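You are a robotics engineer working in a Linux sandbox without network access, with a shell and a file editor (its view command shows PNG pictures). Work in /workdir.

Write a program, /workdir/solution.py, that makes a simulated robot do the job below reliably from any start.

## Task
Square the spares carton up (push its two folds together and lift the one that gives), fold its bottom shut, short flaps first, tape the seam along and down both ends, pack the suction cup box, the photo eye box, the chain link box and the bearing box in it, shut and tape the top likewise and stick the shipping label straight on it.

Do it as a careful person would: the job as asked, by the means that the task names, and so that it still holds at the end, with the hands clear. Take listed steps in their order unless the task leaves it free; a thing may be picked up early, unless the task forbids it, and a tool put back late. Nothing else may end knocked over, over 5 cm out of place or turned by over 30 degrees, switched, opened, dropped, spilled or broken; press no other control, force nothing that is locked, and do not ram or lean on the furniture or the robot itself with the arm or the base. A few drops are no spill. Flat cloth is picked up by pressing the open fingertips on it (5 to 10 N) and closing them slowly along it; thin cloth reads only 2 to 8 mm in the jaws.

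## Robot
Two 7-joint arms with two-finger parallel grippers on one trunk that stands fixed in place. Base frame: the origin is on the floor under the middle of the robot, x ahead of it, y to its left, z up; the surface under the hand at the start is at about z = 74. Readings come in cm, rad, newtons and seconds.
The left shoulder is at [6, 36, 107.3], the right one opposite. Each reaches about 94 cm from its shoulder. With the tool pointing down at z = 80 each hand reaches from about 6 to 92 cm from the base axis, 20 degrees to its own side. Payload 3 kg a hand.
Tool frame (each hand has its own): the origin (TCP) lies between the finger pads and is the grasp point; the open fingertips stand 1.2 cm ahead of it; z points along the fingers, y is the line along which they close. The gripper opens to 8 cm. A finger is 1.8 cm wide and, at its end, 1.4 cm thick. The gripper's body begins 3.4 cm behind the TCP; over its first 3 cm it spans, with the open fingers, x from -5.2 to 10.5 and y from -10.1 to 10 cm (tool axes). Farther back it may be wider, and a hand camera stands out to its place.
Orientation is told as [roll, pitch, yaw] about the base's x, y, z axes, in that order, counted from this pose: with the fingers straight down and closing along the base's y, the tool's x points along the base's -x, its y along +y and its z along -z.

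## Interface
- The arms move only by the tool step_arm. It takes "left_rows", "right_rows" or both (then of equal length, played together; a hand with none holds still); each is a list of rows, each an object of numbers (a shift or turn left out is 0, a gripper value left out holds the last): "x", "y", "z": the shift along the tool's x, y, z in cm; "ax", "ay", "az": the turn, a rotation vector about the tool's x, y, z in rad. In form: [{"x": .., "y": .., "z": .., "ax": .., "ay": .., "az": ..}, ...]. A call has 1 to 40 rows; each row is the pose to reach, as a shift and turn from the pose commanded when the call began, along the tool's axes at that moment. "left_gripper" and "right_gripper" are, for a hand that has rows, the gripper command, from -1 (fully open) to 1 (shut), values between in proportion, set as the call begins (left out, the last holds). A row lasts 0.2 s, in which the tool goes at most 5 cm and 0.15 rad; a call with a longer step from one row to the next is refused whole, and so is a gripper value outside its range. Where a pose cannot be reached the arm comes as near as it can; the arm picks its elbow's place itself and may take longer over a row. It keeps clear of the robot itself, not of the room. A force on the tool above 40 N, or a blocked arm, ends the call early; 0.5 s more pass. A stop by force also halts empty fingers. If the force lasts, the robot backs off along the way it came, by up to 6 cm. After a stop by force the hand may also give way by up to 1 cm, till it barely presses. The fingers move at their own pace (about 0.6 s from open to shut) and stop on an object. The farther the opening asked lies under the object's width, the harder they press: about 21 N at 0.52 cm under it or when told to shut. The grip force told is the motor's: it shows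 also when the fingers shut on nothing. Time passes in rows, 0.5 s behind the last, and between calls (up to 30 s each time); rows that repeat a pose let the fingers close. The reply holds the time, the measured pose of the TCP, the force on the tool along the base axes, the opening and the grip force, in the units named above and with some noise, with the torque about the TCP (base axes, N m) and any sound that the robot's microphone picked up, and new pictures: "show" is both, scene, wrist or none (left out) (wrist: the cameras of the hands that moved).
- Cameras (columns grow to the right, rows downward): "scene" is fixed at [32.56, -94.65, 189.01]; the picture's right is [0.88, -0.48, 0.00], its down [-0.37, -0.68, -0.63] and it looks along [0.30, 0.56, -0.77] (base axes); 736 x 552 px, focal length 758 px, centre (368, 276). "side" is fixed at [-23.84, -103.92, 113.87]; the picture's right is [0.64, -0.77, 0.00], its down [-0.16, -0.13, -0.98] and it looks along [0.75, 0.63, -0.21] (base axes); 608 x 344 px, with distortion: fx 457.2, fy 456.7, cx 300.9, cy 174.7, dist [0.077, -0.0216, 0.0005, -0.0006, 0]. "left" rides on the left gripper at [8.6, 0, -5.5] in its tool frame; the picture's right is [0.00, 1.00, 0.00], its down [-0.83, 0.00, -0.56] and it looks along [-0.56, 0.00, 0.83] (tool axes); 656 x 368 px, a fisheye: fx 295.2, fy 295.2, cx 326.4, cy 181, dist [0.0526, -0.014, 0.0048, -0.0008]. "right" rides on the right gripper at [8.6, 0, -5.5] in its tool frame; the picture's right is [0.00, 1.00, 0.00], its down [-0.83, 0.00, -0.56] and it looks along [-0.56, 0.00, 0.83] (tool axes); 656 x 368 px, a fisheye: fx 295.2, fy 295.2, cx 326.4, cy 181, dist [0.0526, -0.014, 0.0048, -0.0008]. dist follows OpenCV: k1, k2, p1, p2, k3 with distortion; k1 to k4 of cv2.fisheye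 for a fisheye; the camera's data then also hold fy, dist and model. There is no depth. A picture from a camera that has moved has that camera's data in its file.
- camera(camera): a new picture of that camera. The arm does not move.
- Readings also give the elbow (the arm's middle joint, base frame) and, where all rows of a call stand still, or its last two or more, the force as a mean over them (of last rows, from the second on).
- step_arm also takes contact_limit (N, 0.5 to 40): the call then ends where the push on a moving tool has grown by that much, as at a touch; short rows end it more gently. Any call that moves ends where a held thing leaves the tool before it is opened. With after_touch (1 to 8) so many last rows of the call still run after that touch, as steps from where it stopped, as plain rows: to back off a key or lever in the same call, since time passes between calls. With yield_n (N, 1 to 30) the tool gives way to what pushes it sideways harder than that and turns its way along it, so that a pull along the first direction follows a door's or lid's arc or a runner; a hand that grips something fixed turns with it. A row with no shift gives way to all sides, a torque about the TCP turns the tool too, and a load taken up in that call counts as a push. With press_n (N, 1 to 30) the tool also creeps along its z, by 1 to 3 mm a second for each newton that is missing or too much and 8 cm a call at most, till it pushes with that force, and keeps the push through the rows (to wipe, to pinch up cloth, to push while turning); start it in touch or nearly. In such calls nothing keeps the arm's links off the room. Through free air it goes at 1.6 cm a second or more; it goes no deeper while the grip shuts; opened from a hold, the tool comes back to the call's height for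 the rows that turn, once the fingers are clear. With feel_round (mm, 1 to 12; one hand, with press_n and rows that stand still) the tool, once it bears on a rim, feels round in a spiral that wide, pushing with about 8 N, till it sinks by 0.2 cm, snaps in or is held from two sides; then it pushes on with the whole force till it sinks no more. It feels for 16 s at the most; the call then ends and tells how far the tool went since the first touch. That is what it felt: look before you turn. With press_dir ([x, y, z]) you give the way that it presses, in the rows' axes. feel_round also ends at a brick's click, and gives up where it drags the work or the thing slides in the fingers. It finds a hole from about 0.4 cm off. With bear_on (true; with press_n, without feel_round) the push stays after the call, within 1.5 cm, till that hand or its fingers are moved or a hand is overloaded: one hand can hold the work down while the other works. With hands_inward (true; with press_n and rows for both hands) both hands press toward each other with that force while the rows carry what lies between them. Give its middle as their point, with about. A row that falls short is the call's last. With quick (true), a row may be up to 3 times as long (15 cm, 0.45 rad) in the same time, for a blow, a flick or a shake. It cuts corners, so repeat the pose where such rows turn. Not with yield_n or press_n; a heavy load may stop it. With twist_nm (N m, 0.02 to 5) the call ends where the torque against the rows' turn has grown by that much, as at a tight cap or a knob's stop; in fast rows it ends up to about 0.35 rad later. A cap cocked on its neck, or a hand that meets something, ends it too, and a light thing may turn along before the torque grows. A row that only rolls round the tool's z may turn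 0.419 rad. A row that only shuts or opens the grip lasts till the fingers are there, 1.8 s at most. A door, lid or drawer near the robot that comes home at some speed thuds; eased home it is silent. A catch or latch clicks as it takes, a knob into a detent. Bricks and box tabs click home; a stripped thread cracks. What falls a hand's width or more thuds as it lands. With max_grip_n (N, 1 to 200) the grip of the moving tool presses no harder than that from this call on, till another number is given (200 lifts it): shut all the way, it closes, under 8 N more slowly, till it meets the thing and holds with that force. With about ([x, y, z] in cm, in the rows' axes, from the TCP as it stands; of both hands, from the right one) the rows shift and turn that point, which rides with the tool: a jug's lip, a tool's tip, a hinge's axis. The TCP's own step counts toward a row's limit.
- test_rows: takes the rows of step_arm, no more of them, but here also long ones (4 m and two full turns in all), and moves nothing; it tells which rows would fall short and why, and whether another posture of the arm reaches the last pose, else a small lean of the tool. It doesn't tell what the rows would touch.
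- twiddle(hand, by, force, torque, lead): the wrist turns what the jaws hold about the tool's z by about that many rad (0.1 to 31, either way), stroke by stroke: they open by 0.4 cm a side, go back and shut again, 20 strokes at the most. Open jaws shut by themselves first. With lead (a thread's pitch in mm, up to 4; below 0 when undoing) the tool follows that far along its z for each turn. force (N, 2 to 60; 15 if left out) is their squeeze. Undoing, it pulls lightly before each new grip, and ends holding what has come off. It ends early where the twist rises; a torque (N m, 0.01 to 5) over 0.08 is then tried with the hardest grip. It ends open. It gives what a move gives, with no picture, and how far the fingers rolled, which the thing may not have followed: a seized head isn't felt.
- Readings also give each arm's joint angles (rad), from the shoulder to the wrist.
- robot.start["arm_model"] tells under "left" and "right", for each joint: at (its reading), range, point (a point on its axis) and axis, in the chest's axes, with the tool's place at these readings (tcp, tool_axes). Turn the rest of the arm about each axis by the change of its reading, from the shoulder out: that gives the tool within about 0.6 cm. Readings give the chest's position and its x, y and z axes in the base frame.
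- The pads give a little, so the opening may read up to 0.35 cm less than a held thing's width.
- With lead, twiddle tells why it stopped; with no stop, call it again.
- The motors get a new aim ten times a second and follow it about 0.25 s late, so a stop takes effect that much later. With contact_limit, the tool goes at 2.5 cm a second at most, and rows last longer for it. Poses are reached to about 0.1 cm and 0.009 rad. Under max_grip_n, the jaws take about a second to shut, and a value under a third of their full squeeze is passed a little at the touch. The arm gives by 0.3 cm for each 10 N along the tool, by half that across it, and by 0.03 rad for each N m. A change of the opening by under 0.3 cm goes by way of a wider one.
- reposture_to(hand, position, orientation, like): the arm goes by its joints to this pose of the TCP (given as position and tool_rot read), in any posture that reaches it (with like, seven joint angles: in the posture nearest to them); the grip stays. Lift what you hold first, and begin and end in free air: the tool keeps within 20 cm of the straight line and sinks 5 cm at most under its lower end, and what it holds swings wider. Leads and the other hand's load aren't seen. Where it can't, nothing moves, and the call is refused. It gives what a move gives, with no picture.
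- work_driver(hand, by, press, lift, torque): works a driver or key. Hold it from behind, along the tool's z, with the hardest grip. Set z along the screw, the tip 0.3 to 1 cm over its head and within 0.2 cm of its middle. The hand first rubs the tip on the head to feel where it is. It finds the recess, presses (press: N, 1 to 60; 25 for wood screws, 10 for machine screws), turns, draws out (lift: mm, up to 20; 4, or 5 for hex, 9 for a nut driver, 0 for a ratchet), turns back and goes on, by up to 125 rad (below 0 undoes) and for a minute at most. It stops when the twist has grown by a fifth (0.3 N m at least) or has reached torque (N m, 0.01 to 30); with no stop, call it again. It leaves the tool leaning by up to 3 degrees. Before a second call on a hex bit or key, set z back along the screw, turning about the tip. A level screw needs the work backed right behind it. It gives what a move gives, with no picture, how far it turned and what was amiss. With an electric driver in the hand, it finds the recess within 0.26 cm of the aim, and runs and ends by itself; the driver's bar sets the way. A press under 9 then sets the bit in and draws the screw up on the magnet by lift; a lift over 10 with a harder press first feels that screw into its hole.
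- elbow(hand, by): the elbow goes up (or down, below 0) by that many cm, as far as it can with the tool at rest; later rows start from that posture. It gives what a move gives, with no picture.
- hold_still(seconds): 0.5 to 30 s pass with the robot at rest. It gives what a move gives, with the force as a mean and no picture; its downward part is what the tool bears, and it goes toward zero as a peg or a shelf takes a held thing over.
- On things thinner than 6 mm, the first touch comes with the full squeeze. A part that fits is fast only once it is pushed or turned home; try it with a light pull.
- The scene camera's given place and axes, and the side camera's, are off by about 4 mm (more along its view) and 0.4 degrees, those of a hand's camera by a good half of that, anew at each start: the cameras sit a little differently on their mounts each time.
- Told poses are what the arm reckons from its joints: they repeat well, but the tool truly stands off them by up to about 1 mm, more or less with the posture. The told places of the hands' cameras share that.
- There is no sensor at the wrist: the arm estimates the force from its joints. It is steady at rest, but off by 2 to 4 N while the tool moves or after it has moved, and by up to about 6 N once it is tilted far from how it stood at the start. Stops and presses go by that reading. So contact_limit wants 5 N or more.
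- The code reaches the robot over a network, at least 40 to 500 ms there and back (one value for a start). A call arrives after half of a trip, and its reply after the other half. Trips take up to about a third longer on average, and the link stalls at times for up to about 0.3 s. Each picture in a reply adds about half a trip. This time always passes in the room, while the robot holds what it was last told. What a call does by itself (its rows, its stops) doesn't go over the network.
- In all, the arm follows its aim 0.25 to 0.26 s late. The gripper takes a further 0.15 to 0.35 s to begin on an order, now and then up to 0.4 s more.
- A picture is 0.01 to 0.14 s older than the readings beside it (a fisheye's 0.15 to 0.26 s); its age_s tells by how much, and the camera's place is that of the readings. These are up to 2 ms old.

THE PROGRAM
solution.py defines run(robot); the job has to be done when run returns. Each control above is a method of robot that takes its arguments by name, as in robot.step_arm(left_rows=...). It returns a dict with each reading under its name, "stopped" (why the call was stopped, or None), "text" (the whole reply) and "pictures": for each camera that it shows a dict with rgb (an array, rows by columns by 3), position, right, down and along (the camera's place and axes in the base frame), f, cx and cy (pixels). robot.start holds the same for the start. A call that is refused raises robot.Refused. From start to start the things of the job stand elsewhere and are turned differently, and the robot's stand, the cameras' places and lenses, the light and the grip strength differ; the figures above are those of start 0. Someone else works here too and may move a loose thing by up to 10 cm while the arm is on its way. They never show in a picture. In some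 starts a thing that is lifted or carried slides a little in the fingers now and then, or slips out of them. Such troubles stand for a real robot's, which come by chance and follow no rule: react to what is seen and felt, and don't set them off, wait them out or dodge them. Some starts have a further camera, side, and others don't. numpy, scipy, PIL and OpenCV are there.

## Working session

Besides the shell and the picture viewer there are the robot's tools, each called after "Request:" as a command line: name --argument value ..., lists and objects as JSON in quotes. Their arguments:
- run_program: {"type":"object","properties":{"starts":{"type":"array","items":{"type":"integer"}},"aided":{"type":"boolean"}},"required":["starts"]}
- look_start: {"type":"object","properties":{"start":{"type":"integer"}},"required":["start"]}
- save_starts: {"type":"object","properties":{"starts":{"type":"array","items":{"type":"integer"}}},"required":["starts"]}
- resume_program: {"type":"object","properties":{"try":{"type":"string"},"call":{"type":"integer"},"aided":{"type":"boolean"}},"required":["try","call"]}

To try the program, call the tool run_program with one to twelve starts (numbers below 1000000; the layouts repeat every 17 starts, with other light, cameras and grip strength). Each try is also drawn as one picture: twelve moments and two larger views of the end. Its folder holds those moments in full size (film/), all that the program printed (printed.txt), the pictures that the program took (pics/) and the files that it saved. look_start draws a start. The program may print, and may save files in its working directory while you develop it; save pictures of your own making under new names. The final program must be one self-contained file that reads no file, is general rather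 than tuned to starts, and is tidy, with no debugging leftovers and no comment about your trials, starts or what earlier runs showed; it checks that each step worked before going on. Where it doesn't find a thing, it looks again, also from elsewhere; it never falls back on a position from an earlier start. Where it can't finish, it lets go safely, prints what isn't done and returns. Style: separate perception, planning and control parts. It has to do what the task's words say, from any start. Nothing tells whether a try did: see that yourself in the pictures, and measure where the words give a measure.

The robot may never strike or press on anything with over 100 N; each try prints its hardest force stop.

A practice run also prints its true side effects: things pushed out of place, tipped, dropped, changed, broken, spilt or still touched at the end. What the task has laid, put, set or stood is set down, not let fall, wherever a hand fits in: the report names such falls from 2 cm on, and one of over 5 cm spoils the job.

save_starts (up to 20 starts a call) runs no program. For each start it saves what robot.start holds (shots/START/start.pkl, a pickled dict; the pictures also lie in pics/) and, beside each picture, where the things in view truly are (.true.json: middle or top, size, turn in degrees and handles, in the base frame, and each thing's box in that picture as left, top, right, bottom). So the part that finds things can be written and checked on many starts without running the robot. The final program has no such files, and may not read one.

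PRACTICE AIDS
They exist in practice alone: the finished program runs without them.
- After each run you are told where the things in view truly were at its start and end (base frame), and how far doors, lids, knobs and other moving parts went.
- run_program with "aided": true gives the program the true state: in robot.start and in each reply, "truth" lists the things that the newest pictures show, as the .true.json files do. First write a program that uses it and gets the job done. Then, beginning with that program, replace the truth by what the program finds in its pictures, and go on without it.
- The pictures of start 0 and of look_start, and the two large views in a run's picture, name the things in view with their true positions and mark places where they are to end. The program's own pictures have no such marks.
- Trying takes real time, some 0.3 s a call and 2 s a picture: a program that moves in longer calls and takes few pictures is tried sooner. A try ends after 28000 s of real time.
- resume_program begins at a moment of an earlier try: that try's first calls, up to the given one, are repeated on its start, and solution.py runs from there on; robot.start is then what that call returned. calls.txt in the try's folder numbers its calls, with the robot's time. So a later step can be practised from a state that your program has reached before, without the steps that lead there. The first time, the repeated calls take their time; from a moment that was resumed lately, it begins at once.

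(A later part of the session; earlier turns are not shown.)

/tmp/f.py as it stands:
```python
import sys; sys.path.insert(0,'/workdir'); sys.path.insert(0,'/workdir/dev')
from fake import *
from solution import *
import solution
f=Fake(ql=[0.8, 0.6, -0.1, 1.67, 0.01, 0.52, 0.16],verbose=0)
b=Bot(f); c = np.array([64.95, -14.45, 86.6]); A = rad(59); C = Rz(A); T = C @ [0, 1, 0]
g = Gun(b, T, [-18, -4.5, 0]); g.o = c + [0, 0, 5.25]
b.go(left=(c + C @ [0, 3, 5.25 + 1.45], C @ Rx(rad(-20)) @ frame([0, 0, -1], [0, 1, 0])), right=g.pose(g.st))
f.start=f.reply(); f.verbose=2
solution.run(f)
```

```bash
cd /workdir; cat dev/base.py dev/fold.py dev/gun.py
```

```text
import numpy as np, cv2, json, pickle, time
from scipy.spatial.transform import Rotation as Rot, Slerp

DOWN = np.diag([-1.0, 1.0, -1.0])

def rot_of(rpy):
    return Rot.from_euler('xyz', rpy).as_matrix() @ DOWN

def rpy_of(R):
    return Rot.from_matrix(R @ DOWN.T).as_euler('xyz')

def unit(v):
    v = np.asarray(v, float); return v / np.linalg.norm(v)

def frame(z, x):
    z = unit(z); x = np.asarray(x, float); x = unit(x - z * (x @ z))
    return np.column_stack([x, np.cross(z, x), z])

def Rz(a): return Rot.from_rotvec([0, 0, a]).as_matrix()
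def Rx(a): return Rot.from_rotvec([a, 0, 0]).as_matrix()
def Ry(a): return Rot.from_rotvec([0, a, 0]).as_matrix()
rad = np.radians

class Bot:
    def __init__(s, robot):
        s.r = robot; s.last = robot.start; s.heard = ''
        if 'left_position' not in s.last: s.last = robot.hold_still(seconds=.5)
        s.cmd = {h: s.pose(h) for h in ('left', 'right')}
        s.lost = {'left': False, 'right': False}
    def pose(s, h):
        return np.array(s.last[h + '_position'], float), rot_of(s.last[h + '_tool_rot'])
    def go(s, left=None, right=None, v=4.0, w=0.14, **kw):
        tg = {h: t for h, t in (('left', left), ('right', right)) if t is not None}
        n = 1
        for h, (p, R) in tg.items():
            p0, R0 = s.cmd[h]
            n = max(n, np.linalg.norm(np.array(p) - p0) / v, Rot.from_matrix(R0.T @ R).magnitude() / w)
        n = int(np.ceil(n))
        path = {}
        for h, (p, R) in tg.items():
            p0, R0 = s.cmd[h]; rv = Rot.from_matrix(R0.T @ R).as_rotvec()
            path[h] = [(p0 + (np.array(p) - p0) * k / n, R0 @ Rot.from_rotvec(rv * k / n).as_matrix()) for k in range(1, n + 1)]
        return s.play(path, **kw)
    def guess(s, h):
        p, R = s.pose(h); f = R.T @ s.last[h + '_force']
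        s.cmd[h] = (p - R @ (f * [.015, .015, .03]), s.cmd[h][1] if Rot.from_matrix(R.T @ s.cmd[h][1]).magnitude() < .03 else R); s.lost[h] = True
    def play(s, path, **kw):
        if any(np.linalg.norm(ps[0][0] - s.cmd[h][0]) > 4.9 or Rot.from_matrix(s.cmd[h][1].T @ ps[0][1]).magnitude() > .149 for h, ps in path.items()):
            print('jump'); s.go(**{h: ps[0] for h, ps in path.items()})
        n = len(next(iter(path.values())))
        for i in range(0, n, 40):
            a = dict(kw)
            if i + 40 < n: a.pop('show', None)
            for h, ps in path.items():
                p0, R0 = s.cmd[h]; rows = []
                for p, R in ps[i:i + 40]:
                    d = R0.T @ (p - p0); r = Rot.from_matrix(R0.T @ R).as_rotvec()
                    rows.append(dict(zip(('x', 'y', 'z', 'ax', 'ay', 'az'), map(float, np.r_[d, r]))))
                a[h + '_rows'] = rows
            s.last = s.r.step_arm(**a)
            for h, ps in path.items():
                s.cmd[h] = ps[min(i + 39, n - 1)]
                far = [s.last[k] for k in s.last if k.startswith(h) and 'reach' in k]
                if far:
                    print(s.last['clock'], h, 'REACH', far, Q(s.last, h)); s.nfar = getattr(s, 'nfar', 0) + 1
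                    if s.nfar > 1: raise SystemExit
                if far or s.last['stopped'] or 'press_n' in kw or 'yield_n' in kw: s.guess(h)
                elif s.lost[h] and np.linalg.norm(s.last[h + '_force']) < 6.5:
                    s.cmd[h] = s.pose(h); s.lost[h] = False
            for k in s.last:
                if 'sound' in k or 'heard' in k: print('  >', s.last[k], end=' '); s.heard += str(s.last[k])
            if s.last['stopped']:
                print(s.last['clock'], 'STOPPED', s.last['stopped'][:110])
                if 'contact_limit' not in kw:
                    print(state(s.r.camera(camera='scene'))); s.r.camera(camera='side'); raise SystemExit
                break
        return s.last
    def hold(s, h, n=2, **kw):
        return s.play({k: [s.cmd[k]] * n for k in (('left', 'right') if h == 'both' else (h,))}, **kw)

CT = np.column_stack([[0, 1, 0], unit([-0.828, 0, -0.561]), unit([-0.561, 0, 0.828])])
def cam_pose(eye, target, up_hint):
    along = unit(np.array(target, float) - eye)
    right = unit(np.cross(along, up_hint)); down = np.cross(along, right)
    R = np.column_stack([right, down, along]) @ CT.T
    return np.array(eye, float) - R @ [8.6, 0, -5.5], R

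def thing(r, name):
    for t in r.get('truth') or []:
        if t['name'] == name: return t

def project(cam, P):
    P = np.asarray(P, float); d = P - cam['position']
    x, y, z = d @ cam['right'], d @ cam['down'], d @ cam['along']
    k = cam.get('dist'); m = cam.get('model')
    if m == 'fisheye':
        r = np.hypot(x, y) + 1e-9; t = np.arctan2(r, z); t2 = t * t
        s = t * (1 + t2 * (k[0] + t2 * (k[1] + t2 * (k[2] + t2 * k[3])))) / r
        u, v = x * s, y * s; bad = t > 1.45
    else:
        bad = z < 1; z = np.maximum(z, 1); u, v = x / z, y / z
        if k is not None:
            r2 = u * u + v * v; s = 1 + r2 * (k[0] + r2 * (k[1] + r2 * k[4])); bad = bad | (r2 > 1.2)
            u, v = u * s + 2 * k[2] * u * v + k[3] * (r2 + 2 * u * u), v * s + k[2] * (r2 + 2 * v * v) + 2 * k[3] * u * v
    uv = np.stack([cam['cx'] + cam['f'] * u, cam['cy'] + cam.get('fy', cam['f']) * v], -1)
    return np.where(np.asarray(bad)[..., None], -1e4, uv)

def ray(cam, uv):
    uv = np.asarray(uv, float)
    u = (uv[..., 0] - cam['cx']) / cam['f']; v = (uv[..., 1] - cam['cy']) / cam.get('fy', cam['f'])
    k = cam.get('dist'); r = np.hypot(u, v) + 1e-9
    if cam.get('model') == 'fisheye':
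        t = r.copy()
        for _ in range(8): t2 = t * t; t = r / (1 + t2 * (k[0] + t2 * (k[1] + t2 * (k[2] + t2 * k[3]))))
        d = np.stack([u / r * np.sin(t), v / r * np.sin(t), np.cos(t)], -1)
    else:
        t = r.copy()
        if k is not None:
            for _ in range(8): t2 = t * t; t = r / (1 + t2 * (k[0] + t2 * (k[1] + t2 * k[4])))
        d = np.stack([u * t / r, v * t / r, np.ones_like(u)], -1); d /= np.linalg.norm(d, axis=-1, keepdims=True)
    return d @ np.array([cam['right'], cam['down'], cam['along']])

def ortho(cam, origin, ex, ey, nx, ny):
    """pixel (i,j) shows origin + i*ex + j*ey"""
    I, J = np.meshgrid(np.arange(nx), np.arange(ny))
    uv = project(cam, np.asarray(origin) + I[..., None] * np.asarray(ex) + J[..., None] * np.asarray(ey)).astype(np.float32)
    return cv2.remap(cam['rgb'], uv[..., 0], uv[..., 1], cv2.INTER_CUBIC)

def state(r):
    out = []
    for t in r.get('truth') or []:
        n = t['name']
        if n == 'spares carton': out.insert(0, f"C{t['centre']} y{t['yaw']:.0f} t{t['tilt']}")
        elif 'now' in t: out.append(''.join(w[0] if w != 'back' else 'k' for w in n.split()[2:4]) + f"={t['now']:.0f}")
    return ' '.join(sorted(out))
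def F(r): return f"FL{r['left_force']} FR{r['right_force']}"

def snap(b, cam='scene', tag=''):
    r = b.r.camera(camera=cam); print(tag, F(b.last), state(r)); return r

def sweep(b, fn, n, **kw):
    ps = [fn(k / n) for k in range(1, n + 1)]
    return b.play({h: [p[h] for p in ps] for h in ps[0]}, **kw)
def mix(a, b, t): return a + (b - a) * t
def Q(r, h): return np.round(r[h + '_joint angles'], 2).tolist()

def look(b, cams=('scene',)):
    T = {}
    for c in cams:
        for t in b.r.camera(camera=c)['truth']: T[t['name']] = t
    return dict(truth=list(T.values()))
def tube(r):
    """standing tube: centre, yaw of long axis (pointing left, 0 = +y), wall angle"""
    t = thing(r, 'spares carton'); a = rad(t['yaw'] + 90)
    for n in ('back', 'left', 'right'):
        w = thing(r, f'spares carton {n} wall')
        if w: th = rad(180 - w['now'] if n == 'back' else w['now'])
    c = np.array(t['centre']) + Rz(a) @ [.17 + 7.5 * np.sin(th), -7.5 * np.cos(th), 0]
    return c, a, th

def grips(c, a, th, s, up=0, fl=.08):
    d = Rz(a) @ [np.sin(th), -np.cos(th), 0]; n = np.cross([0, 0, 1], d); out = {}
    for h, k in (('left', 1), ('right', -1)):
        f = np.array([0, 0, np.cos(fl)]) + k * n * np.sin(fl)
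        out[h] = (c + Rz(a) @ [0, 11 * k, 4.65] + k * .17 * n - k * s * d + (6 + up) * f, frame(-f, k * d))
    return out
def shorts(c, a, phi, rho, tilt, up=0):
    C = Rz(a); phi = rad(phi); out = {}
    for h, k in (('left', 1), ('right', -1)):
        R = Rx(rad(-k * tilt)) @ frame([0, 0, -1], [k, 0, 0]); y = R[:, 1] * np.sign(-k * R[1, 1])
        u = np.array([0, -k * np.sin(phi), np.cos(phi)]); n = np.array([0, k * np.cos(phi), np.sin(phi)])
        e = 5.4 if y @ n < 0 else 4.0
        p = np.array([3.2 * k, 11.17 * k, 4.65]) + rho * u + .17 * n - 4.7 * y - (e - 4.7) * (y @ n) * n - 1.2 * R[:, 2] + [0, 0, up]
        out[h] = (c + C @ p, C @ R)
    return out
def longs(c, a, phi, rho, tilt, up=0):
    C = Rz(a); phi = rad(phi); out = {}
    for h, k in (('left', 1), ('right', -1)):
        R = Ry(rad(k * tilt)) @ frame([0, 0, -1], [k, 0, 0])
        u = np.array([-k * np.sin(phi), 0, np.cos(phi)]); n = np.array([k * np.cos(phi), 0, np.sin(phi)])
        p = np.array([7.67 * k, 0, 5.07]) + rho * u + (.17 + .9 * abs(R[:, 0] @ n)) * n - 1.2 * R[:, 2] + [0, 0, up]
        out[h] = (c + C @ p, C @ R)
    return out
def edge(c, a, h, phi, dl=0, up=0):
    k = 1 if h == 'left' else -1; C = Rz(a); tilt = np.interp(phi, [0, 50], [12, 30]); phi = rad(phi)
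    R = Ry(rad(k * tilt)) @ frame([0, 0, -1], [k, 0, 0])
    u = np.array([-k * np.sin(phi), 0, np.cos(phi)]); n = np.array([k * np.cos(phi), 0, np.sin(phi)])
    s = np.interp(phi, rad([35, 80]), [0, 1])
    p = np.array([7.67 * k, 4 * k, 5.07]) + (7.5 - dl - .9 * s) * u + (.17 + s * .9 * abs(R[:, 0] @ n)) * n - (1.2 + up) * R[:, 2]
    return {h: (c + C @ p, C @ R)}
def ends(c, a, gap, up=0, tilt=16):
    C = Rz(a); out = {}
    for h, k in (('left', 1), ('right', -1)):
        R = Rx(rad(-k * tilt)) @ frame([0, 0, -1], [0, k, 0])
        out[h] = (c + C @ (np.array([0, k * (11.35 + gap), 3 + up]) - R @ [-.9, 0, 1.2]), C @ R)
    return out
def rollp(c, a, psi, tau, gap, up=0):
    """c: point on roll axis; psi roll about T; tau lean toward the camera side"""
    C = Rz(a) @ Ry(rad(psi)); out = {}; t = rad(tau)
    for h, k in (('left', 1), ('right', -1)):
        R = frame([0, -k * np.cos(t), np.sin(t)], [0, -k * np.sin(t), -np.cos(t)])
        e = np.array([.9 * np.clip(tau / 4, -1, 1), 0, 1.2])
        out[h] = (c + C @ (np.array([0, k * (11.35 + gap), -e[0]]) - R @ e) + [0, 0, up], C @ R)
    return out
def backpinch(c, a, up=0):
    C = Rz(a); return c + C @ [7.67, 0, 5.07 + 4.7 + up], C @ frame([0, 0, -1], [0, 1, 0])
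def flare(c, a, phi, up=0, rho=6):
    C = Rz(a); R = Ry(rad(-np.interp(phi, [30, 110], [30, 8]))) @ frame([0, 0, -1], [-1, 0, 0]); f = rad(phi)
    p = np.array([-7.67, 0, 5.07 + up]) + rho * np.array([-np.sin(f), 0, np.cos(f)]) + .17 * np.array([np.cos(f), 0, np.sin(f)])
    return c + C @ (p - R @ [.9, 0, 1.2]), C @ R
def lean(az, t): return Rz(rad(az)) @ Ry(rad(-t)) @ frame([0, 0, -1], [1, 0, 0])
def repose(b, h, P, like):
    b.last = b.r.reposture_to(hand=h, position=list(map(float, P[0])), orientation=rpy_of(P[1]).tolist(), like=like); b.cmd[h] = P; return b.last

be=rad(37); RG=frame([np.sin(be),0,-np.cos(be)],[-1,0,0]); pg=np.array([-7.2,-1.7,0]); ROL=np.array([14.15,-5.05,0])
RH=frame([np.sin(rad(41)),0,-np.cos(rad(41))],[-1,0,0])
def gun(roller,T,p):
    p = rad(p); x=-np.array([0,0,np.cos(p)])-T*np.sin(p); G=frame(np.cross([0,0,1],T),x)
    return roller+G@(pg-ROL), G@RH
def gs(r):
    g = thing(r, 'red tape gun')
    return f"F{r['right_force']} M{r['right_moment']} g{r['right_finger_gap']} " + (f"G{g['centre']} y{g['yaw']} t{g['tilt']}" if g else '')
class Gun:
    def __init__(s, b, T, st): s.b, s.T, s.st = b, T, np.array(st, float); s.o = np.zeros(3)
    def pose(s, st): return gun(s.o + st[0] * s.T + [0, 0, st[1]], s.T, st[2])
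    def to(s, *st, v=.6, w=4, **kw):
        st = np.array(st, float); d = st - s.st; n = int(np.ceil(max(1, np.hypot(d[0], d[1]) / v, abs(d[2]) / w)))
        r = sweep(s.b, lambda t: dict(right=s.pose(s.st + d * t)), n, **kw); s.st = st
        if r['stopped']:
            e = s.b.cmd['right'][0] - s.pose(st)[0]; s.st = st + [e @ s.T, e[2], 0]
        return r
    def rep(s, tag='', cam='left'):
        r = s.b.hold('right', 2); r['truth'] = s.b.r.camera(camera=cam)['truth']; print(tag, s.st.round(1), gs(r), [t for t in r['truth'] if 'tape' in t['name'] and 'gun' not in t['name']] or ''); return r
    def true(s, r):
        g = thing(r, 'red tape gun')
        if not g: return ''
        p, R = s.b.pose('right'); d = np.array(g['centre']) - p
        e = np.array(g['centre']) - s.o; h = (np.array(g['handles'][0]) - s.o) if 'handles' in g else p - s.o
        k = np.array([-9.35, -1.75]) if 'handles' in g else pg[:2]
        a = np.arctan2((h - e) @ s.T, (h - e)[2]) - np.arctan2(-k[1], -k[0])
        ro = np.array([e @ s.T, e[2]]) + 14.15 * np.array([-np.sin(a), -np.cos(a)]) - 5.05 * np.array([-np.cos(a), np.sin(a)])
        return f"true{ro.round(1)} p{np.degrees(a):.0f}"
    def short(s, cam='scene'):
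        r = s.b.hold('right', 2); f = np.array(r['right_mean force']); m = np.array(r['right_moment']) @ np.cross([0, 0, 1], s.T)
        print(s.st.round(1), f"Fs{f @ s.T:.1f} Fz{f[2]:.1f} M{m:.2f} g{r['right_finger_gap']} L{r['left_force']}", s.true(s.b.r.camera(camera=cam)) if cam else ''); return r
def sw(r, h='right'):
    k = 1 if h == 'right' else -1; q = r[h + '_joint angles']; S = np.array([6, -36., 107.3])
    R = Rz(q[0]) @ Ry(q[1]); p3 = S + R @ [0, 0, 31.6]; R = R @ Rz(q[2]); e = p3 + R @ [8.25, 0, 0]; R = R @ Ry(q[3]); w = e + R @ [-8.25, 0, 38.4]
    u = unit(w - S); up = unit(np.array([0, 0, 1.]) - u * u[2])
    return f"sw{np.degrees(np.arctan2((e - S) @ np.cross(u, up), (e - S) @ up)):.0f} W{w.round(0)} {Q(r, h)}"
def lhold(o, A, s, lean, up):
    R = Rz(A) @ Rx(rad(-lean)) @ frame([0, 0, -1], [0, 1, 0])
    return o + Rz(A) @ [0, s, up] - R @ [.9, 0, 1.2], R
```

```bash
cd /workdir; cat dev/exp1.py; cat dev/mk.sh; for r in 014 021 024; do echo "#### $r"; awk '/^def run/{f=1} f' runs/${r}_start11/solution.py; done
```

```text
def square(b, robot):
    t = thing(robot.start, 'spares carton')
    c = np.array(t['centre'][:2] + [74.]); Y = Rz(rad(t['yaw'] + 90))
    P = lambda *v: c + Y @ v
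    b.go(right=(P(0, -7.5, 4), Y @ Rz(rad(90)) @ DOWN))
    r = b.hold('right', 10, press_n=12); h = b.cmd['right'][0][2] - 74
    c = np.array([63, -20, 74.]); Y = np.eye(3); RR = Rz(rad(90)) @ DOWN
    r = b.go(right=(P(0, -7.5, h), RR), v=.7, w=.04, press_n=12)
    r = b.go(right=(P(0, -7.5, 12), RR), show='wrist'); print(state(r))
    t = thing(r, 'spares carton')
    c = np.array(t['centre'][:2] + [74.]); Y = Rz(rad(t['yaw'] + 90))
    RL = lambda t: Y @ Rz(rad(-90)) @ Ry(rad(-t)) @ DOWN
    RR = Y @ RR
    cor = np.array([-.9, 0, 1.2])
    L = lambda y, z, t=0: (P(0, y, z) - RL(t) @ cor, RL(t)); R = lambda y, z: (P(0, y, z) - RR @ cor, RR)
    b.go(left=L(12, 10), right=R(-27, 10), left_gripper=.3, right_gripper=.3)
    b.go(left=L(11.5, .3, 6), right=R(-26.6, .25), v=1.5)
    pd = [float(v) for v in RR.T @ Y @ [0, 1, 0]]
    r = b.hold('right', 8, press_n=10, press_dir=pd)
    r = b.hold('right', 5, press_n=26, press_dir=pd); p1 = b.pose('right')[0]
    r = b.go(right=(b.cmd['right'][0] + [0, 0, 2.5], RR), v=.2, press_n=26, press_dir=pd)
    r = b.go(right=(b.cmd['right'][0] + [0, 0, 3.5], RR), v=.25, press_n=10, press_dir=pd); print(F(r), b.pose('right')[0] - p1)
    y0 = (Y.T @ (b.pose('right')[0] + RR @ cor - c))[1] + 15 * np.cos(rad(26))
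    def arc(t):
        a = rad(mix(26, 82, t))
        return dict(right=R(y0 - 15 * np.cos(a) - min(1, 5 * t) * .3, 15 * np.sin(a) - .35 - 1.8 * t), left=L(11.5, .3 + 1.5 * t, 6 + 22 * min(1, 1.2 * t)))
    r = sweep(b, arc, 24, show='scene'); print(F(r), state(r))
    def back(t):
        a = rad(mix(82, 36, t)); return dict(right=R(y0 - 15 * np.cos(a) - .3 - t, 15 * np.sin(a) - 2.15 + t))
    r = sweep(b, back, 12)
    r = b.go(left=L(15, 20, 10), right=R(-28.5, 20), show='scene'); print(F(r), state(r))
    return r

def pinch(c, C, th, fl, back=0, rr=6.2):
    d = np.array([np.cos(th), np.sin(th), 0]); n = np.array([np.sin(th), -np.cos(th), 0]); out = {}
    for h, s in (('left', -1), ('right', 1)):
        f = np.array([0, 0, np.cos(fl)]) + s * n * np.sin(fl)
        out[h] = (c + C @ (np.array([s * 10.85, 0, 4.65]) + (rr + back) * f), frame(-C @ f, C @ d))
    return out
def sweep(b, fn, n, **kw):
    ps = [fn(k / n) for k in range(1, n + 1)]
    return b.play({h: [p[h] for p in ps] for h in ps[0]}, **kw)
def mix(a, b, t): return a + (b - a) * t

def stand(b, r):
    t = thing(r, 'spares carton'); w = thing(r, 'spares carton back wall'); th = rad(180 - w['now'])
    Y = Rz(rad(t['yaw'] + 90)); c = (np.array(t['centre']) + w['centre']) / 2
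    C0 = np.column_stack([[0, -1, 0], [0, 0, 1], [-1, 0, 0]]); C = Y @ C0
    r = b.go(**pinch(c + [0, 0, 12], C, th, 0, 8), left_gripper=.33, right_gripper=.33)
    r = b.go(**pinch(c, C, th, 0, 5), v=2)
    r = b.go(**pinch(c, C, th, 0, 0), v=1, show='scene'); print(F(r), state(r), r['left_joint angles'], r['right_joint angles'])
    r = b.hold('both', 4, left_gripper=1, right_gripper=1); print(F(r), r['left_finger_gap'], r['right_finger_gap'])
    c1 = np.array([c[0], c[1], 90.]); fl = rad(15)
    r = sweep(b, lambda t: pinch(mix(c, c1, t), C, th, fl * t), 10)
    r = sweep(b, lambda t: pinch(c1, C, mix(th, rad(90), t), fl), 12, show='scene'); print(F(r), state(r), r['left_moment'], r['right_moment'])
    c2 = np.array([65, -17, 90.])
    r = sweep(b, lambda t: pinch(mix(c1, c2, t), Ry(rad(90) * t) @ C0, rad(90), fl), 16, show='scene'); print(F(r), state(r))
    C = Ry(rad(90)) @ C0; c3 = np.array([65, -17, 87.2])
    r = b.go(**pinch(c3, C, rad(90), fl), v=.7); print(F(r), r['left_joint angles'], r['right_joint angles'])
    return c3, C
#!/bin/bash
cat /workdir/dev/base.py "$@" > /workdir/solution.py
#### 014
def run(robot):
    b = Bot(robot)
    if 'left_position' not in robot.start: b.last = robot.hold_still(seconds=.5)
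    b.cmd = {h: b.pose(h) for h in ('left', 'right')}
    r = b.go(left=(b.cmd['left'][0] + [0, 8, 25], DOWN), right=(b.cmd['right'][0] + [0, -2, 20], DOWN), show='scene'); print(state(r))
    w = thing(r, 'spares carton back wall'); cw = np.array(w['centre']); Y = Rz(rad(thing(r, 'spares carton')['yaw'] + 90))
    G = Rz(rad(35)) @ frame([1, 0, 0], [0, 1, 0]); g = np.array([-11.3, -6, 0])
    at = lambda c, C, back=0, tilt=0: (c + C @ (g + [-back, 0, 0]), C @ Ry(rad(tilt)) @ G)
    r = b.go(right=at(cw + [0, 0, 12], Y, 5, 25), right_gripper=0.2); print(Q(r, 'right'))
    r = b.go(right=at(cw, Y, 4, 22), v=2); print(Q(r, 'right'))
    r = b.go(right=at(cw, Y, 0, 22), v=1, show='scene'); print(Q(r, 'right'), state(r))
    r = b.hold('right', 4, right_gripper=1, show='scene'); print(r['right_finger_gap'], F(r), r['right_moment'], state(r))
    p0 = b.cmd['right'][0]
    def f(t):
        return dict(right=(mix(p0, np.array([62, -30, 102.]), t), Ry(rad(mix(22, 90, t))) @ G))
    r = sweep(b, f, 16, show='scene'); print(Q(r, 'right'), F(r), r['right_moment'], state(r))
    r = b.go(right=(np.array([62, -30, 74 + 12.6 + 11.3]), b.cmd['right'][1]), v=.7, show='scene'); print(F(r), state(r))
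    r = b.hold('right', 3, right_gripper=0)
    r = b.go(right=(b.cmd['right'][0] + [0, 0, 8], b.cmd['right'][1]), show='both'); print(F(r), state(r))
#### 021
def run(robot):
    b = Bot(robot); c, a, th = tube(look(b))
    p, R = b.cmd['right']; c1 = np.array([67, -17, 86.7]); D = Rz(rad(20) - a)
    b.go(right=(c1 + D @ (p - c) + [0, 0, 2], D @ R), v=2); r = b.go(right=(c1 + D @ (p - c), D @ R), v=.6)
    b.hold('right', 3, right_gripper=.7); b.go(right=(b.cmd['right'][0] + [0, 0, 7], D @ R), v=2)
    c, a, th = tube(look(b)); s = 1.2
    r = b.go(**grips(c, a, th, s, 6), left_gripper=.55, right_gripper=.55) if 0 else None
    b.go(left=(np.array([60, 0, 108.]), frame([0, 0, -1], [0, 1, 0])))
    r = b.go(**grips(c, a, th, s, 5), left_gripper=.55, right_gripper=.55); print(Q(r, 'left'), Q(r, 'right'))
    b.go(**grips(c, a, th, s), v=1); b.hold('both', 3, left_gripper=1, right_gripper=1)
    c1 = np.array([68, -13, 87.4]); A = rad(75)
    r = sweep(b, lambda t: grips(mix(c, c1, min(1, 3 * t)), mix(a, A - .3, t), mix(th, rad(137), t), s), 24); b.hold('both', 10)
    r = sweep(b, lambda t: grips(c1, mix(A - .3, A, t), rad(mix(137, 90, t)), s), 8); c = c1 - [0, 0, .7]
    b.go(**grips(c, A, rad(90), s), v=.4); b.hold('both', 3, left_gripper=.2, right_gripper=.2)
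    r = b.go(**grips(c, A, rad(90), s, 4), v=1, show='scene'); print('free', state(r)); c[2] = 86.6
    r = b.go(**shorts(c, A, -15, 5.5, 8, 5), left_gripper=-1, right_gripper=-1); print(Q(r, 'left'), Q(r, 'right'))
    b.go(**shorts(c, A, -15, 5.5, 8), v=1.5)
    r = sweep(b, lambda t: shorts(c, A, mix(-15, 128, t), mix(5.5, 3.3, t), mix(8, 0, t * t)), 24); r = b.hold('both', 5, show='scene'); print(F(r), state(r))
    r = b.go(**shorts(c, A, 128, 3.3, 5, 14), v=2, show='scene'); print(F(r), state(r))
    b.go(left=(b.cmd['left'][0] + [0, 14, 0], b.cmd['left'][1]), right=(b.cmd['right'][0] + [-5, -14, 0], b.cmd['right'][1]))
    r = b.go(**longs(c, A, -15, 5.8, 5, 5)); print(Q(r, 'left'), Q(r, 'right'))
    b.go(**longs(c, A, -15, 5.8, 5), v=1.5)
    for p0, p1 in ((-15, 45), (45, 88)):
        r = sweep(b, lambda t: longs(c, A, mix(p0, p1, t), np.interp(mix(p0, p1, t), [0, 90], [5.8, 4.3]), np.interp(mix(p0, p1, t), [-15, 50], [5, 25])), 10, show='scene'); print(F(r), state(r))
    b.hold('both', 10)
    r = b.go(**longs(c, A, 30, 4.3, 25, 7), v=1.5, show='both'); print(F(r), state(r))
#### 024
def run(robot):
    b = Bot(robot); c = np.array([65.3, -14.1, 86.6]); A = rad(58); C = Rz(A)
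    RR = C @ frame([0, 0, -1], [-1, 0, 0]); mid = lambda up: (c + C @ [-4.7, 0, 4.82 + 1.2 + up], RR)
    b.go(left=(b.cmd['left'][0] + [0, 14, 0], b.cmd['left'][1]), left_gripper=.5)
    r = b.go(**edge(c, A, 'left', -1, 0, 3), right=mid(10))
    r = b.go(**edge(c, A, 'left', -1, 0, .5), right=mid(-.3), v=1)
    def fold(h):
        r = b.go(**edge(c, A, h, -1, .4), v=.2); print(F(r))
        for p0, p1 in ((-1, 20), (20, 45), (45, 90)):
            r = sweep(b, lambda t: edge(c, A, h, mix(p0, p1, t), .4), 8, show='scene'); print(F(r), state(r))
    fold('left')
    r = b.go(right=mid(10), v=1.5); b.go(**edge(c, A, 'right', -1, 0, 1), right_gripper=.5)
    fold('right')
    RL = C @ Rx(rad(-20)) @ frame([0, 0, -1], [0, 1, 0]); hold = lambda up: (c + C @ [0, 3, 5.25 + 1.45 + up], RL)
    b.go(**edge(c, A, 'left', 20, 0, 3), v=1.5)
    r = b.go(**edge(c, A, 'right', 20, 0, 3), v=1.5, show='scene'); print(F(r), state(r))
    b.go(right=(np.array([70, -50, 100.]), Ry(rad(-25)) @ DOWN))
    b.go(left=hold(8), left_gripper=-1)
    r = b.go(left=hold(0), v=.6, show='both'); print(F(r), state(r), Q(r, 'left'))
```

```bash
cd /workdir; for r in 033; do echo "#### $r"; awk '/^def run/{f=1} f' runs/${r}_start11/solution.py; done; for f in e037 e038 e043 e044; do echo "#### $f"; cat dev/$f.py; done; for r in 041 042 047; do echo "#### $r"; awk '/^def run/{f=1} f' runs/${r}_start11/solution.py; done
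```

```text
#### 033
def run(robot):
    b = Bot(robot); c = np.array([64.95, -14.45, 86.6]); A = rad(59)
    b.guess('left')
    b.go(left=(b.cmd['left'][0] + [0, 0, 10], b.cmd['left'][1]), v=1.5)
    b.go(**ends(c, A, 1.5, 8)); b.go(**ends(c, A, 1.5, 0), v=2); r = b.go(**ends(c, A, -.25, 0), v=.4); print(F(r))
    c1 = np.array([65.6, -16.2, 86.6]); A1 = rad(30)
    r = sweep(b, lambda t: ends(mix(c, c1, t) + [0, 0, min(.6, 6 * t, 6 - 6 * t)], mix(A, A1, t), -.25), 14); print(F(r))
    b.go(**ends(c1, A1, 2, 0), v=.5); r = b.go(**ends(c1, A1, 3, 16), v=2)
    r = look(b); print(state(r)); c, A, _ = tube(r); C = Rz(A); print(c); o = c + [0, 0, 5.25]
    b.go(right=(np.array([70, -50, 100.]), Ry(rad(-25)) @ DOWN))
    b.go(left=lhold(o, A, 5, 25, 8)); r = b.go(left=lhold(o, A, 5, 25, -.8), v=.6); print(F(r))
    G = Rz(rad(4)); cg = np.array([86.3, -56.2, 76.9]); T = C @ [0, 1, 0]
    b.go(right=(cg + G @ pg + [0, 0, 8], G @ RG), right_gripper=-.3)
    b.go(right=(cg + G @ pg, G @ RG), v=1.5); b.hold('right', 4, right_gripper=1)
    b.go(right=(cg + G @ pg + [0, 0, 22], G @ RG), v=2)
    g = Gun(b, T, [-16, -5, -45]); g.o = o; r = b.go(right=g.pose(g.st), v=2, w=.1); print(sw(r))
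    g.short()
#### e037
def run(robot):
    b = Bot(robot); c = np.array([66.4, -16.5, 86.6]); A = rad(30)
    G = Rz(rad(4)); cg = np.array([86.3, -56.2, 76.9])
    g = Gun(b, Rz(A)[:, 1], [17, 15, 20]); g.o = np.array([66.1, -16.0, 91.85]); r = g.to(-12, 12, -10, v=2); print(sw(r))
    r = robot.reposture_to(hand='right', position=(cg + G @ pg + [0, 0, 32]).tolist(), orientation=rpy_of(G @ RH).tolist(), like=[-.2, .4, -.1, 1.7, .5, .5, -.8]); b.last = r; b.cmd['right'] = b.pose('right'); print(sw(r), r['clock'])
    b.go(right=(cg + G @ pg + [0, 0, 2], G @ RH), v=2); r = b.go(right=(cg + G @ pg, G @ RG), v=.4); print(F(r))
    b.hold('right', 3, right_gripper=-1); r = b.go(right=(cg + G @ pg + [-5, 0, 25], G @ RG), v=3); print(sw(r), sw(r, 'left'))
    m = c + [0, 0, 1.0]
    P = rollp(m, A, 0, -60, 2, 14)
    for h in P:
        r = robot.reposture_to(hand=h, position=P[h][0].tolist(), orientation=rpy_of(P[h][1]).tolist(), like=[0, .7, 0, 1.5, 0, 1, -1.5 if h == 'left' else -1.5]); b.last = r; b.cmd[h] = P[h]; print(sw(r, h))
    b.go(**rollp(m, A, 0, -50, 1.5), v=2); r = b.go(**rollp(m, A, 0, -50, -.3), v=.4); print(F(r))
    m1 = np.array([62, -14, 96.]); A1 = rad(5)
    r = sweep(b, lambda t: rollp(mix(m, m1, t), mix(A, A1, t), 0, mix(-50, -15, t), -.3), 12); print(F(r)); snap(b)
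    r = sweep(b, lambda t: rollp(m1, A1, SG * 180 * t, mix(-15, 20, t), -.3), 30); print(F(r), sw(r), sw(r, 'left')); snap(b)
    m2 = np.array([66, -15, 78.3])
    r = sweep(b, lambda t: rollp(mix(m1, m2 + [0, 0, 1], t), A1, 180, 20, -.3), 12); print(F(r), sw(r), sw(r, 'left')); snap(b)
    r = b.go(**rollp(m2, A1, 180, 20, -.3), v=.3); print(F(r))
    b.go(**rollp(m2, A1, 180, 20, 3), v=.7); r = b.go(**rollp(m2, A1, 180, 20, 6, 22), v=3); snap(b)
SG = 1
#### e038
def run(robot):
    b = Bot(robot); c = np.array([66.15, -14.9, 79.25]); A = rad(4.4); Q9 = rad(90)
    P = grips(c, A, Q9, 0, 14)
    repose(b, 'left', P['left'], [.5, .8, 0, 1.3, 0, 1, .8]); repose(b, 'right', P['right'], [0, .6, 0, 1.5, 0, 1, -.8])
    b.go(**grips(c, A, Q9, 0, 0), v=2, left_gripper=-.2, right_gripper=-.2); r = b.hold('both', 3, left_gripper=1, right_gripper=1); print(F(r), r['left_finger_gap'], r['right_finger_gap'])
    c1 = np.array([66, -15, 79.25]); A1 = rad(57)
    r = sweep(b, lambda t: grips(mix(c, c1, t) + [0, 0, min(.6, 6 * t, 6 - 6 * t)], mix(A, A1, t), Q9, 0), 14); c, A = c1, A1
    b.hold('both', 2, left_gripper=.3, right_gripper=.3); b.go(**grips(c, A, Q9, 0, 8), v=3); snap(b)
    b.go(right=flare(c, A, 60, 14), right_gripper=-1); b.go(left=backpinch(c, A, 9)); b.go(left=backpinch(c, A), v=1.5); b.hold('left', 3, left_gripper=1)
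    b.go(right=flare(c, A, -12, 5)); b.go(right=flare(c, A, -12), v=1.5); snap(b)
    p0 = -12
    for p in (40, 90, 115, 128):
        r = sweep(b, lambda t: dict(right=flare(c, A, mix(p0, p, t))), (p - p0) // 5); p0 = p; snap(b, tag=p)
    b.hold('right', 8)
    r = sweep(b, lambda t: dict(right=flare(c, A, mix(128, 60, t))), 10); b.go(right=flare(c, A, 60, 16)); b.hold('left', 2, left_gripper=.3); b.go(left=backpinch(c, A, 12))
    b.go(right=(np.array([60, -55, 108.]), b.cmd['right'][1])); snap(b)
#### e043
def run(robot):
    b = Bot(robot); A = rad(56); C = Rz(A); c = np.array([64.3, -5.65, 79.25])
    b.go(left=(np.array([58, 5, 108.]), lean(140, 5))); b.go(right=(np.array([66, -30, 106.]), lean(230, 0)))
    r = b.go(**shorts(c, A, -15, 5.5, 4, 8), left_gripper=-1, right_gripper=-1)
    b.go(**shorts(c, A, -15, 5.5, 4), v=1.5)
    r = sweep(b, lambda t: shorts(c, A, mix(-15, 128, t), mix(5.5, 3.3, t), mix(4, 0, t * t)), 24); r = b.hold('both', 5); print(F(r))
    r = b.go(**shorts(c, A, 128, 3.3, 5, 14), v=2); snap(b)
    RR = C @ frame([0, 0, -1], [-1, 0, 0]); mid = lambda up: (c + C @ [-4.7, 0, 4.82 + 1.2 + up], RR)
    b.go(left=(b.cmd['left'][0] + [0, 14, 0], b.cmd['left'][1]), left_gripper=.5)
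    b.go(**edge(c, A, 'left', -1, 0, 3), right=mid(10))
    b.go(**edge(c, A, 'left', -1, 0, .5), right=mid(-.3), v=1)
    b.go(**edge(c, A, 'left', -1, .4), v=.2); r = sweep(b, lambda t: edge(c, A, 'left', mix(-1, 92, t), .4), 24); snap(b)
    b.go(right=mid(10), v=1.5)
    L = lambda phi, rho=5.8, up=0: dict(right=longs(c, A, phi, rho, np.interp(phi, [-80, 0], [50, 25]), up)['right'])
    b.go(**L(-97, 10.5, 10)); b.go(**L(-97, 10.5), v=2); b.go(**L(-97), v=1)
    for p0, p1 in ((-97, -40), (-40, 20), (20, 90)):
        r = sweep(b, lambda t: L(mix(p0, p1, t)), 10); snap(b)
    b.go(**edge(c, A, 'left', 20, 0, 3), **L(20, 7, 3), v=1.5); snap(b)
    b.go(left=(c + C @ [8, 16, 22], C @ lean(45, 0)), right=(c + C @ [-8, -16, 22], C @ lean(225, 0)), left_gripper=-1, right_gripper=-1)
    b.go(**ends(c, A, 1.5, 8)); b.go(**ends(c, A, 1.5, 0), v=2); r = b.go(**ends(c, A, -.25, 0), v=.4); print(F(r))
    c1 = np.array([66, -16, 79.25]); A1 = rad(30)
    r = sweep(b, lambda t: ends(mix(c, c1, t) + [0, 0, min(.6, 6 * t, 6 - 6 * t)], mix(A, A1, t), -.25), 14); print(F(r))
    b.go(**ends(c1, A1, 2, 0), v=.5); r = b.go(**ends(c1, A1, 3, 16), v=2)
    b.go(right=(np.array([70, -50, 100.]), Ry(rad(-25)) @ DOWN))
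    t = thing(snap(b), 'spares carton')
    c, A = c1, A1
    if t: A = rad(t['yaw'] + 90); c = t['centre'] - Rz(A) @ [7.67, 0, 0]
    o = np.r_[c[:2], 84.5]; T = Rz(A)[:, 1]; print(o, A)
    b.go(left=lhold(o, A, 5, 25, 8)); r = b.go(left=lhold(o, A, 5, 25, -.8), v=.6); print(F(r))
    G = Rz(rad(4)); cg = np.array([86.6, -56.1, 76.9])
    b.go(right=(cg + G @ pg + [0, 0, 8], G @ RG), right_gripper=-.3)
    b.go(right=(cg + G @ pg, G @ RG), v=1.5); b.hold('right', 4, right_gripper=1)
    r = b.go(right=(cg + G @ pg + [0, 0, 22], G @ RG), v=2); print(sw(r))
    g = Gun(b, T, [-18, 4, -45]); g.o = o; r = b.go(right=g.pose(g.st), v=2, w=.1); print(sw(r))
    g.to(-13, -4.5, -58); g.short(None); g.to(-11.5, -3.8, -58, v=.2); g.short(None)
    r = g.to(-11.5, 1.1, -58, v=.3); print(sw(r))
    g.to(-12.8, -.7, -58, v=.3)
    g.to(-12.6, 1.6, -30); g.to(-10.2, 1.9, 7)
    g.to(-10.2, 1, 7, v=.2); g.short(None)
    g.to(-4, 1, 7, v=.4); g.short(None)
    b.go(left=lhold(o, A, 5, 25, 8), v=1.5); b.go(left=(np.array([48, 45, 120.]), b.cmd['left'][1]))
    r = robot.elbow(hand='right', by=-20); print(sw(r)); b.last = r
    g.to(10.8, 1, 7, v=.6); g.short(None)
    g.to(10.8, 1.7, 9); g.to(12.8, 1.6, 70); r = g.to(13, -.6, 85); print(sw(r)); g.short(None)
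    b.go(left=(np.array([62, 18, 122.]), b.cmd['left'][1])); b.go(left=lhold(o, A, 0, 15, 16)); r = b.go(left=lhold(o, A, 0, 15, -.7), v=1.5); print(sw(r, 'left'))
    g.to(12.2, -.6, 85, v=.2); g.short(None)
    g.to(12.2, -5.5, 85, v=.3); g.short(); robot.camera(camera='side')
    g.to(12.8, -5.5, 85, v=.3)
    b.go(left=lhold(o, A, 0, 15, 16)); b.go(left=(np.array([62, 18, 122.]), b.cmd['left'][1])); b.go(left=(np.array([48, 45, 120.]), b.cmd['left'][1])); b.heard = ''
    g.to(17, -5, 60); g.to(17, 15, 20); g.short(); robot.camera(camera='side')
    r = g.to(-12, 19, -10, v=2); print(sw(r))
    r = repose(b, 'right', (cg + G @ pg + [0, 0, 32], G @ RH), [-.2, .4, -.1, 1.7, .5, .5, -.8])
    b.go(right=(cg + G @ pg + [0, 0, 2], G @ RH), v=2); r = b.go(right=(cg + G @ pg, G @ RG), v=.4)
    b.hold('right', 3, right_gripper=-1); r = b.go(right=(cg + G @ pg + [-5, 0, 25], G @ RG), v=3); snap(b)
#### e044
def run(robot):
    b = Bot(robot); A = rad(56); C = Rz(A); c = np.array([64.3, -5.65, 79.25])
    L = lambda phi, rho=5.8, up=0: dict(right=longs(c, A, phi, rho, np.interp(phi, [-80, 0], [50, 25]), up)['right'])
    b.cmd.update(L(90)); b.cmd.update(edge(c, A, 'left', 92, .4)); b.go(**L(95)); b.hold('both', 30)
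    b.go(**edge(c, A, 'left', 20, 0, 3), **L(20, 7, 3), v=1.5); snap(b)
    b.go(left=(c + C @ [8, 16, 22], C @ lean(45, 0)), right=(c + C @ [-8, -16, 22], C @ lean(225, 0)), left_gripper=-1, right_gripper=-1)
    b.go(**ends(c, A, 1.5, 8)); b.go(**ends(c, A, 1.5, 0), v=2); r = b.go(**ends(c, A, -.25, 0), v=.4); print(F(r))
    c1 = np.array([66, -16, 79.25]); A1 = rad(30)
    r = sweep(b, lambda t: ends(mix(c, c1, t) + [0, 0, min(.6, 6 * t, 6 - 6 * t)], mix(A, A1, t), -.25), 14); print(F(r))
    b.go(**ends(c1, A1, 2, 0), v=.5); r = b.go(**ends(c1, A1, 3, 16), v=2)
    b.go(right=(np.array([70, -50, 100.]), Ry(rad(-25)) @ DOWN))
    t = thing(snap(b), 'spares carton')
    c, A = c1, A1
    if t: A = rad(t['yaw'] + 90); c = t['centre'] - Rz(A) @ [7.67, 0, 0]
    o = np.r_[c[:2], 84.5]; T = Rz(A)[:, 1]; print(o, A)
    N = Rz(A)[:, 0]; b.go(left=lhold(o - 2.5 * N, A, 5, 25, 10)); b.go(left=lhold(o - 2.5 * N, A, 5, 25, 5.7), v=1.5); b.go(left=lhold(o, A, 5, 25, 4.7), v=.6); r = b.go(left=lhold(o, A, 5, 25, -.8), v=.6); print(F(r))
    snap(b); G = Rz(rad(4)); cg = np.array([86.6, -56.1, 76.9])
    b.go(right=(cg + G @ pg + [0, 0, 8], G @ RG), right_gripper=-.3)
    b.go(right=(cg + G @ pg, G @ RG), v=1.5); b.hold('right', 4, right_gripper=1)
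    r = b.go(right=(cg + G @ pg + [0, 0, 22], G @ RG), v=2); print(sw(r))
    g = Gun(b, T, [-18, 4, -45]); g.o = o; r = b.go(right=g.pose(g.st), v=2, w=.1); print(sw(r))
    g.to(-13, -4.5, -58); g.short(None); g.to(-11.5, -3.8, -58, v=.2); g.short(None)
    r = g.to(-11.5, 1.1, -58, v=.3); print(sw(r))
    g.to(-12.8, -.7, -58, v=.3)
    g.to(-12.6, 1.6, -30); g.to(-10.2, 1.9, 7)
    g.to(-10.2, 1, 7, v=.2); g.short(None)
    g.to(-4, 1, 7, v=.4); g.short(None)
    b.go(left=lhold(o, A, 5, 25, 8), v=1.5); b.go(left=(np.array([48, 45, 120.]), b.cmd['left'][1]))
    r = robot.elbow(hand='right', by=-20); print(sw(r)); b.last = r
    g.to(10.8, 1, 7, v=.6); g.short(None)
    g.to(10.8, 1.7, 9); g.to(12.8, 1.6, 70); r = g.to(13, -.6, 85); print(sw(r)); g.short(None)
    b.go(left=(np.array([62, 18, 122.]), b.cmd['left'][1])); b.go(left=lhold(o, A, 0, 15, 16)); r = b.go(left=lhold(o, A, 0, 15, -.7), v=1.5); print(sw(r, 'left'))
    g.to(12.2, -.6, 85, v=.2); g.short(None)
    g.to(12.2, -5.5, 85, v=.3); g.short(); robot.camera(camera='side')
    g.to(12.8, -5.5, 85, v=.3)
    b.go(left=lhold(o, A, 0, 15, 16)); b.go(left=(np.array([62, 18, 122.]), b.cmd['left'][1])); b.go(left=(np.array([48, 45, 120.]), b.cmd['left'][1])); b.heard = ''
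    g.to(17, -5, 60); g.to(17, 15, 20); g.short(); robot.camera(camera='side')
    r = g.to(-12, 19, -10, v=2); print(sw(r))
    r = repose(b, 'right', (cg + G @ pg + [0, 0, 32], G @ RH), [-.2, .4, -.1, 1.7, .5, .5, -.8])
    b.go(right=(cg + G @ pg + [0, 0, 2], G @ RH), v=2); r = b.go(right=(cg + G @ pg, G @ RG), v=.4)
    b.hold('right', 3, right_gripper=-1); r = b.go(right=(cg + G @ pg + [-5, 0, 25], G @ RG), v=3); snap(b)
#### 041
def run(robot):
    b = Bot(robot); A = rad(57); C = Rz(A); TH = 18
    c = np.array([65.56, -6.4, 0])
    def P(n, s, z, rho, th=TH): return c + C @ [n, s, z], C @ Rx(rad(rho)) @ lean(180, th)
    def rep(tag):
        r = robot.camera(camera='left'); t = thing(r, 'spares carton')
        print(tag, b.last['left_force'], t and ('carton', (C.T @ (t['centre'] - c) - [7.67, 0, 0]).round(1)[:2].tolist(), t['yaw']), [(x['name'][:4], (C.T @ (x['centre'] - c)).round(1).tolist(), x['yaw'], x['tilt']) for x in r['truth'] if x['name'].endswith('box') and np.linalg.norm((x['centre'] - c)[:2]) < 13])
    def pick(h, n, az, off=0, th=TH):
        p = np.r_[BOX[n][0], 74 + BOX[n][2] - .1] + Rz(rad(az)) @ [off, 0, 0]; R = lean(az, th)
        b.go(**{h: (p + [0, 0, 22], R), h + '_gripper': -.8}); b.go(**{h: (p + [0, 0, 4], R)}); b.go(**{h: (p, R)}, v=1); b.hold(h, 3, **{h + '_gripper': 1}); r = b.go(**{h: (p + [0, 0, 21], R)}, v=2); print(r[h + '_finger_gap'], r[h + '_force'])
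    for n, az, k in (('chain', 222, 1), ('photo', 248, -1)):
        if k < 0:
            pick('left', n, az, .6)
            b.go(left=P(-2.9, 1.9 * k, 98, 18 * k), v=3); b.go(left=P(-2.9, 1.9 * k, 84, 18 * k), v=2)
            b.go(left=P(-2.9, 1.9 * k, 78.7, 18 * k), v=1); rep('down')
            b.hold('left', 3, left_gripper=-.45); b.go(left=P(-2.9, 1.9 * k, 82.5, 18 * k), v=1); rep('free')
        b.go(left=P(-3.1, -1.1 * k, 81.5, -9 * k), left_gripper=1); b.go(left=P(-3.1, -1.1 * k, 78.2, -9 * k), v=1); rep('beside')
        b.go(left=P(-3.1, .2 * k, 77.9, 0), v=.3)
        for g in (.5, 0, -.5, -1): b.hold('left', 1, left_gripper=g)
        rep('pushed'); b.hold('left', 1, left_gripper=-.5); b.go(left=P(-2.9, 0, 98, 0), v=2)
    pick('left', 'suction', 185, 2)
    b.go(left=P(-2.9, 0, 98, 0), v=3); b.go(left=P(-2.9, 0, 84, 0), v=2); b.go(left=P(-2.9, 0, 78.2, 0), v=1); b.hold('left', 3, left_gripper=-.5); rep('suction')
    b.go(left=P(-3.5, 0, 81, 0), v=1); b.go(left=P(-6.0, 0, 81, 0), v=1, left_gripper=1); b.go(left=P(-6.0, 0, 78.8, 0), v=1); rep('front')
    b.go(left=P(-2.1, 0, 78.7, 0, 13), v=.5); rep('shift')
    b.go(left=P(-2.9, 0, 100, 0), v=2, show='wrist'); b.go(left=(np.array([55, 25, 105.]), b.cmd['left'][1])); snap(b)
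#### 042
def run(robot):
    b = Bot(robot); TH = 18; S = dict(C=Rz(rad(56.3)), c=np.array([64.97, -6.02, 0]))
    def P(n, s, z, rho, th=TH): return S['c'] + S['C'] @ [n, s, z], S['C'] @ Rx(rad(rho)) @ lean(180, th)
    def rep(tag, upd=False):
        r = robot.camera(camera='left'); t = thing(r, 'spares carton'); C, c = S['C'], S['c']
        if t:
            C = Rz(rad(t['yaw'] + 90)); c = t['centre'] - C @ [7.67, 0, 0]; c[2] = 0
        print(tag, b.last['left_force'], t and ('carton', (C.T @ (c - S['c'])).round(1)[:2].tolist(), t['yaw']), [(x['name'][:4], (C.T @ (x['centre'] - c)).round(1).tolist(), x['yaw'], x['tilt']) for x in r['truth'] if x['name'].endswith('box') and np.linalg.norm((x['centre'] - c)[:2]) < 13])
        if upd: S.update(C=C, c=c)
    def pick(h, n, az, off=0, th=TH):
        p = np.r_[BOX[n][0], 74 + BOX[n][2] - .1] + Rz(rad(az)) @ [off, 0, 0]; R = lean(az, th)
        b.go(**{h: (p + [0, 0, 22], R), h + '_gripper': -.8}); b.go(**{h: (p + [0, 0, 4], R)}); b.go(**{h: (p, R)}, v=1); b.hold(h, 3, **{h + '_gripper': 1}); r = b.go(**{h: (p + [0, 0, 21], R)}, v=2); print(r[h + '_finger_gap'], r[h + '_force'])
    k = 1
    b.go(left=P(-2.9, 1.9 * k, 98, 18 * k), v=3); b.go(left=P(-2.9, 1.9 * k, 84, 18 * k), v=2)
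    b.go(left=P(-2.9, 1.9 * k, 78.7, 18 * k), v=1); rep('down')
    b.hold('left', 3, left_gripper=-.35); b.go(left=P(-2.9, 1.9 * k, 82.5, 18 * k), v=1); rep('free')
    b.go(left=P(-3.1, -1.1 * k, 81.5, -7 * k), left_gripper=1); b.go(left=P(-3.1, -1.1 * k, 78.3, -7 * k), v=1); rep('beside')
    b.go(left=P(-3.1, .1 * k, 78.1, 0), v=.3)
    b.hold('left', 1, left_gripper=.7)
    rep('pushed'); b.hold('left', 1, left_gripper=1); b.go(left=P(-2.9, 0, 98, 0), v=2); rep('out', True)
    pick('left', 'suction', 185, 2)
    b.go(left=P(-2.9, -.8, 98, -3), v=3); b.go(left=P(-2.9, -.8, 84, -3), v=2); b.go(left=P(-2.9, -.8, 79.4, -3), v=1); b.hold('left', 3, left_gripper=-.5); rep('suction')
    b.go(left=P(-3.5, -.6, 81, 0), v=1); b.go(left=P(-6.0, -.6, 81, -2), v=1, left_gripper=1); b.go(left=P(-6.0, -.6, 78.8, -2), v=1); rep('front')
    b.go(left=P(-2.1, -.6, 78.8, -2, 13), v=.5); rep('shift')
    b.go(left=P(-2.9, 0, 100, 0), v=2); rep('out', True); b.go(left=(np.array([55, 25, 105.]), b.cmd['left'][1]))
    snap(b)
#### 047
def run(robot):
    b = Bot(robot); A = rad(30); C = Rz(A); o = np.array([66.56, -15.64, 84.5])
    def G(D, tau, k=-1): return D @ frame([np.cos(rad(tau)), 0, -np.sin(rad(tau))], [0, k, 0])
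    def rep(cam='left'):
        r = b.hold('left', 2); t = thing(robot.camera(camera=cam), 'shipping label'); print(F(r), r['left_finger_gap'], t and (t['centre'], t['yaw'], t['tilt'], t['foot_top_z'], (C.T @ (t['centre'] - o)).round(1), list(t)))
    D2 = C @ Rz(rad(-90)); P = lambda s, z, tau: (o + C @ [3.3, s, z], G(D2, tau))
    b.go(left=P(4.8, 2.6, 47), left_gripper=.7); b.hold('left', 2); rep()
    b.go(left=P(6.5, 2.6, 47), v=.3); rep()
    b.go(left=P(9, 2.8, 47), v=.3); rep()
    b.go(left=P(12, 10, 47), v=1); rep()
    N = C[:, 0]; o2 = o + 3.3 * N
    jump(b, 'left', lhold(o2, A, -5, 15, 8)); b.hold('left', 2, left_gripper=-.05)
    b.go(left=lhold(o2, A, -5, 15, -.4), v=1); rep()
    b.go(left=lhold(o2, A, 5, 15, -.4), v=.7); rep()
    b.go(left=lhold(o2, A, 5, 15, 12), v=2); rep()
```

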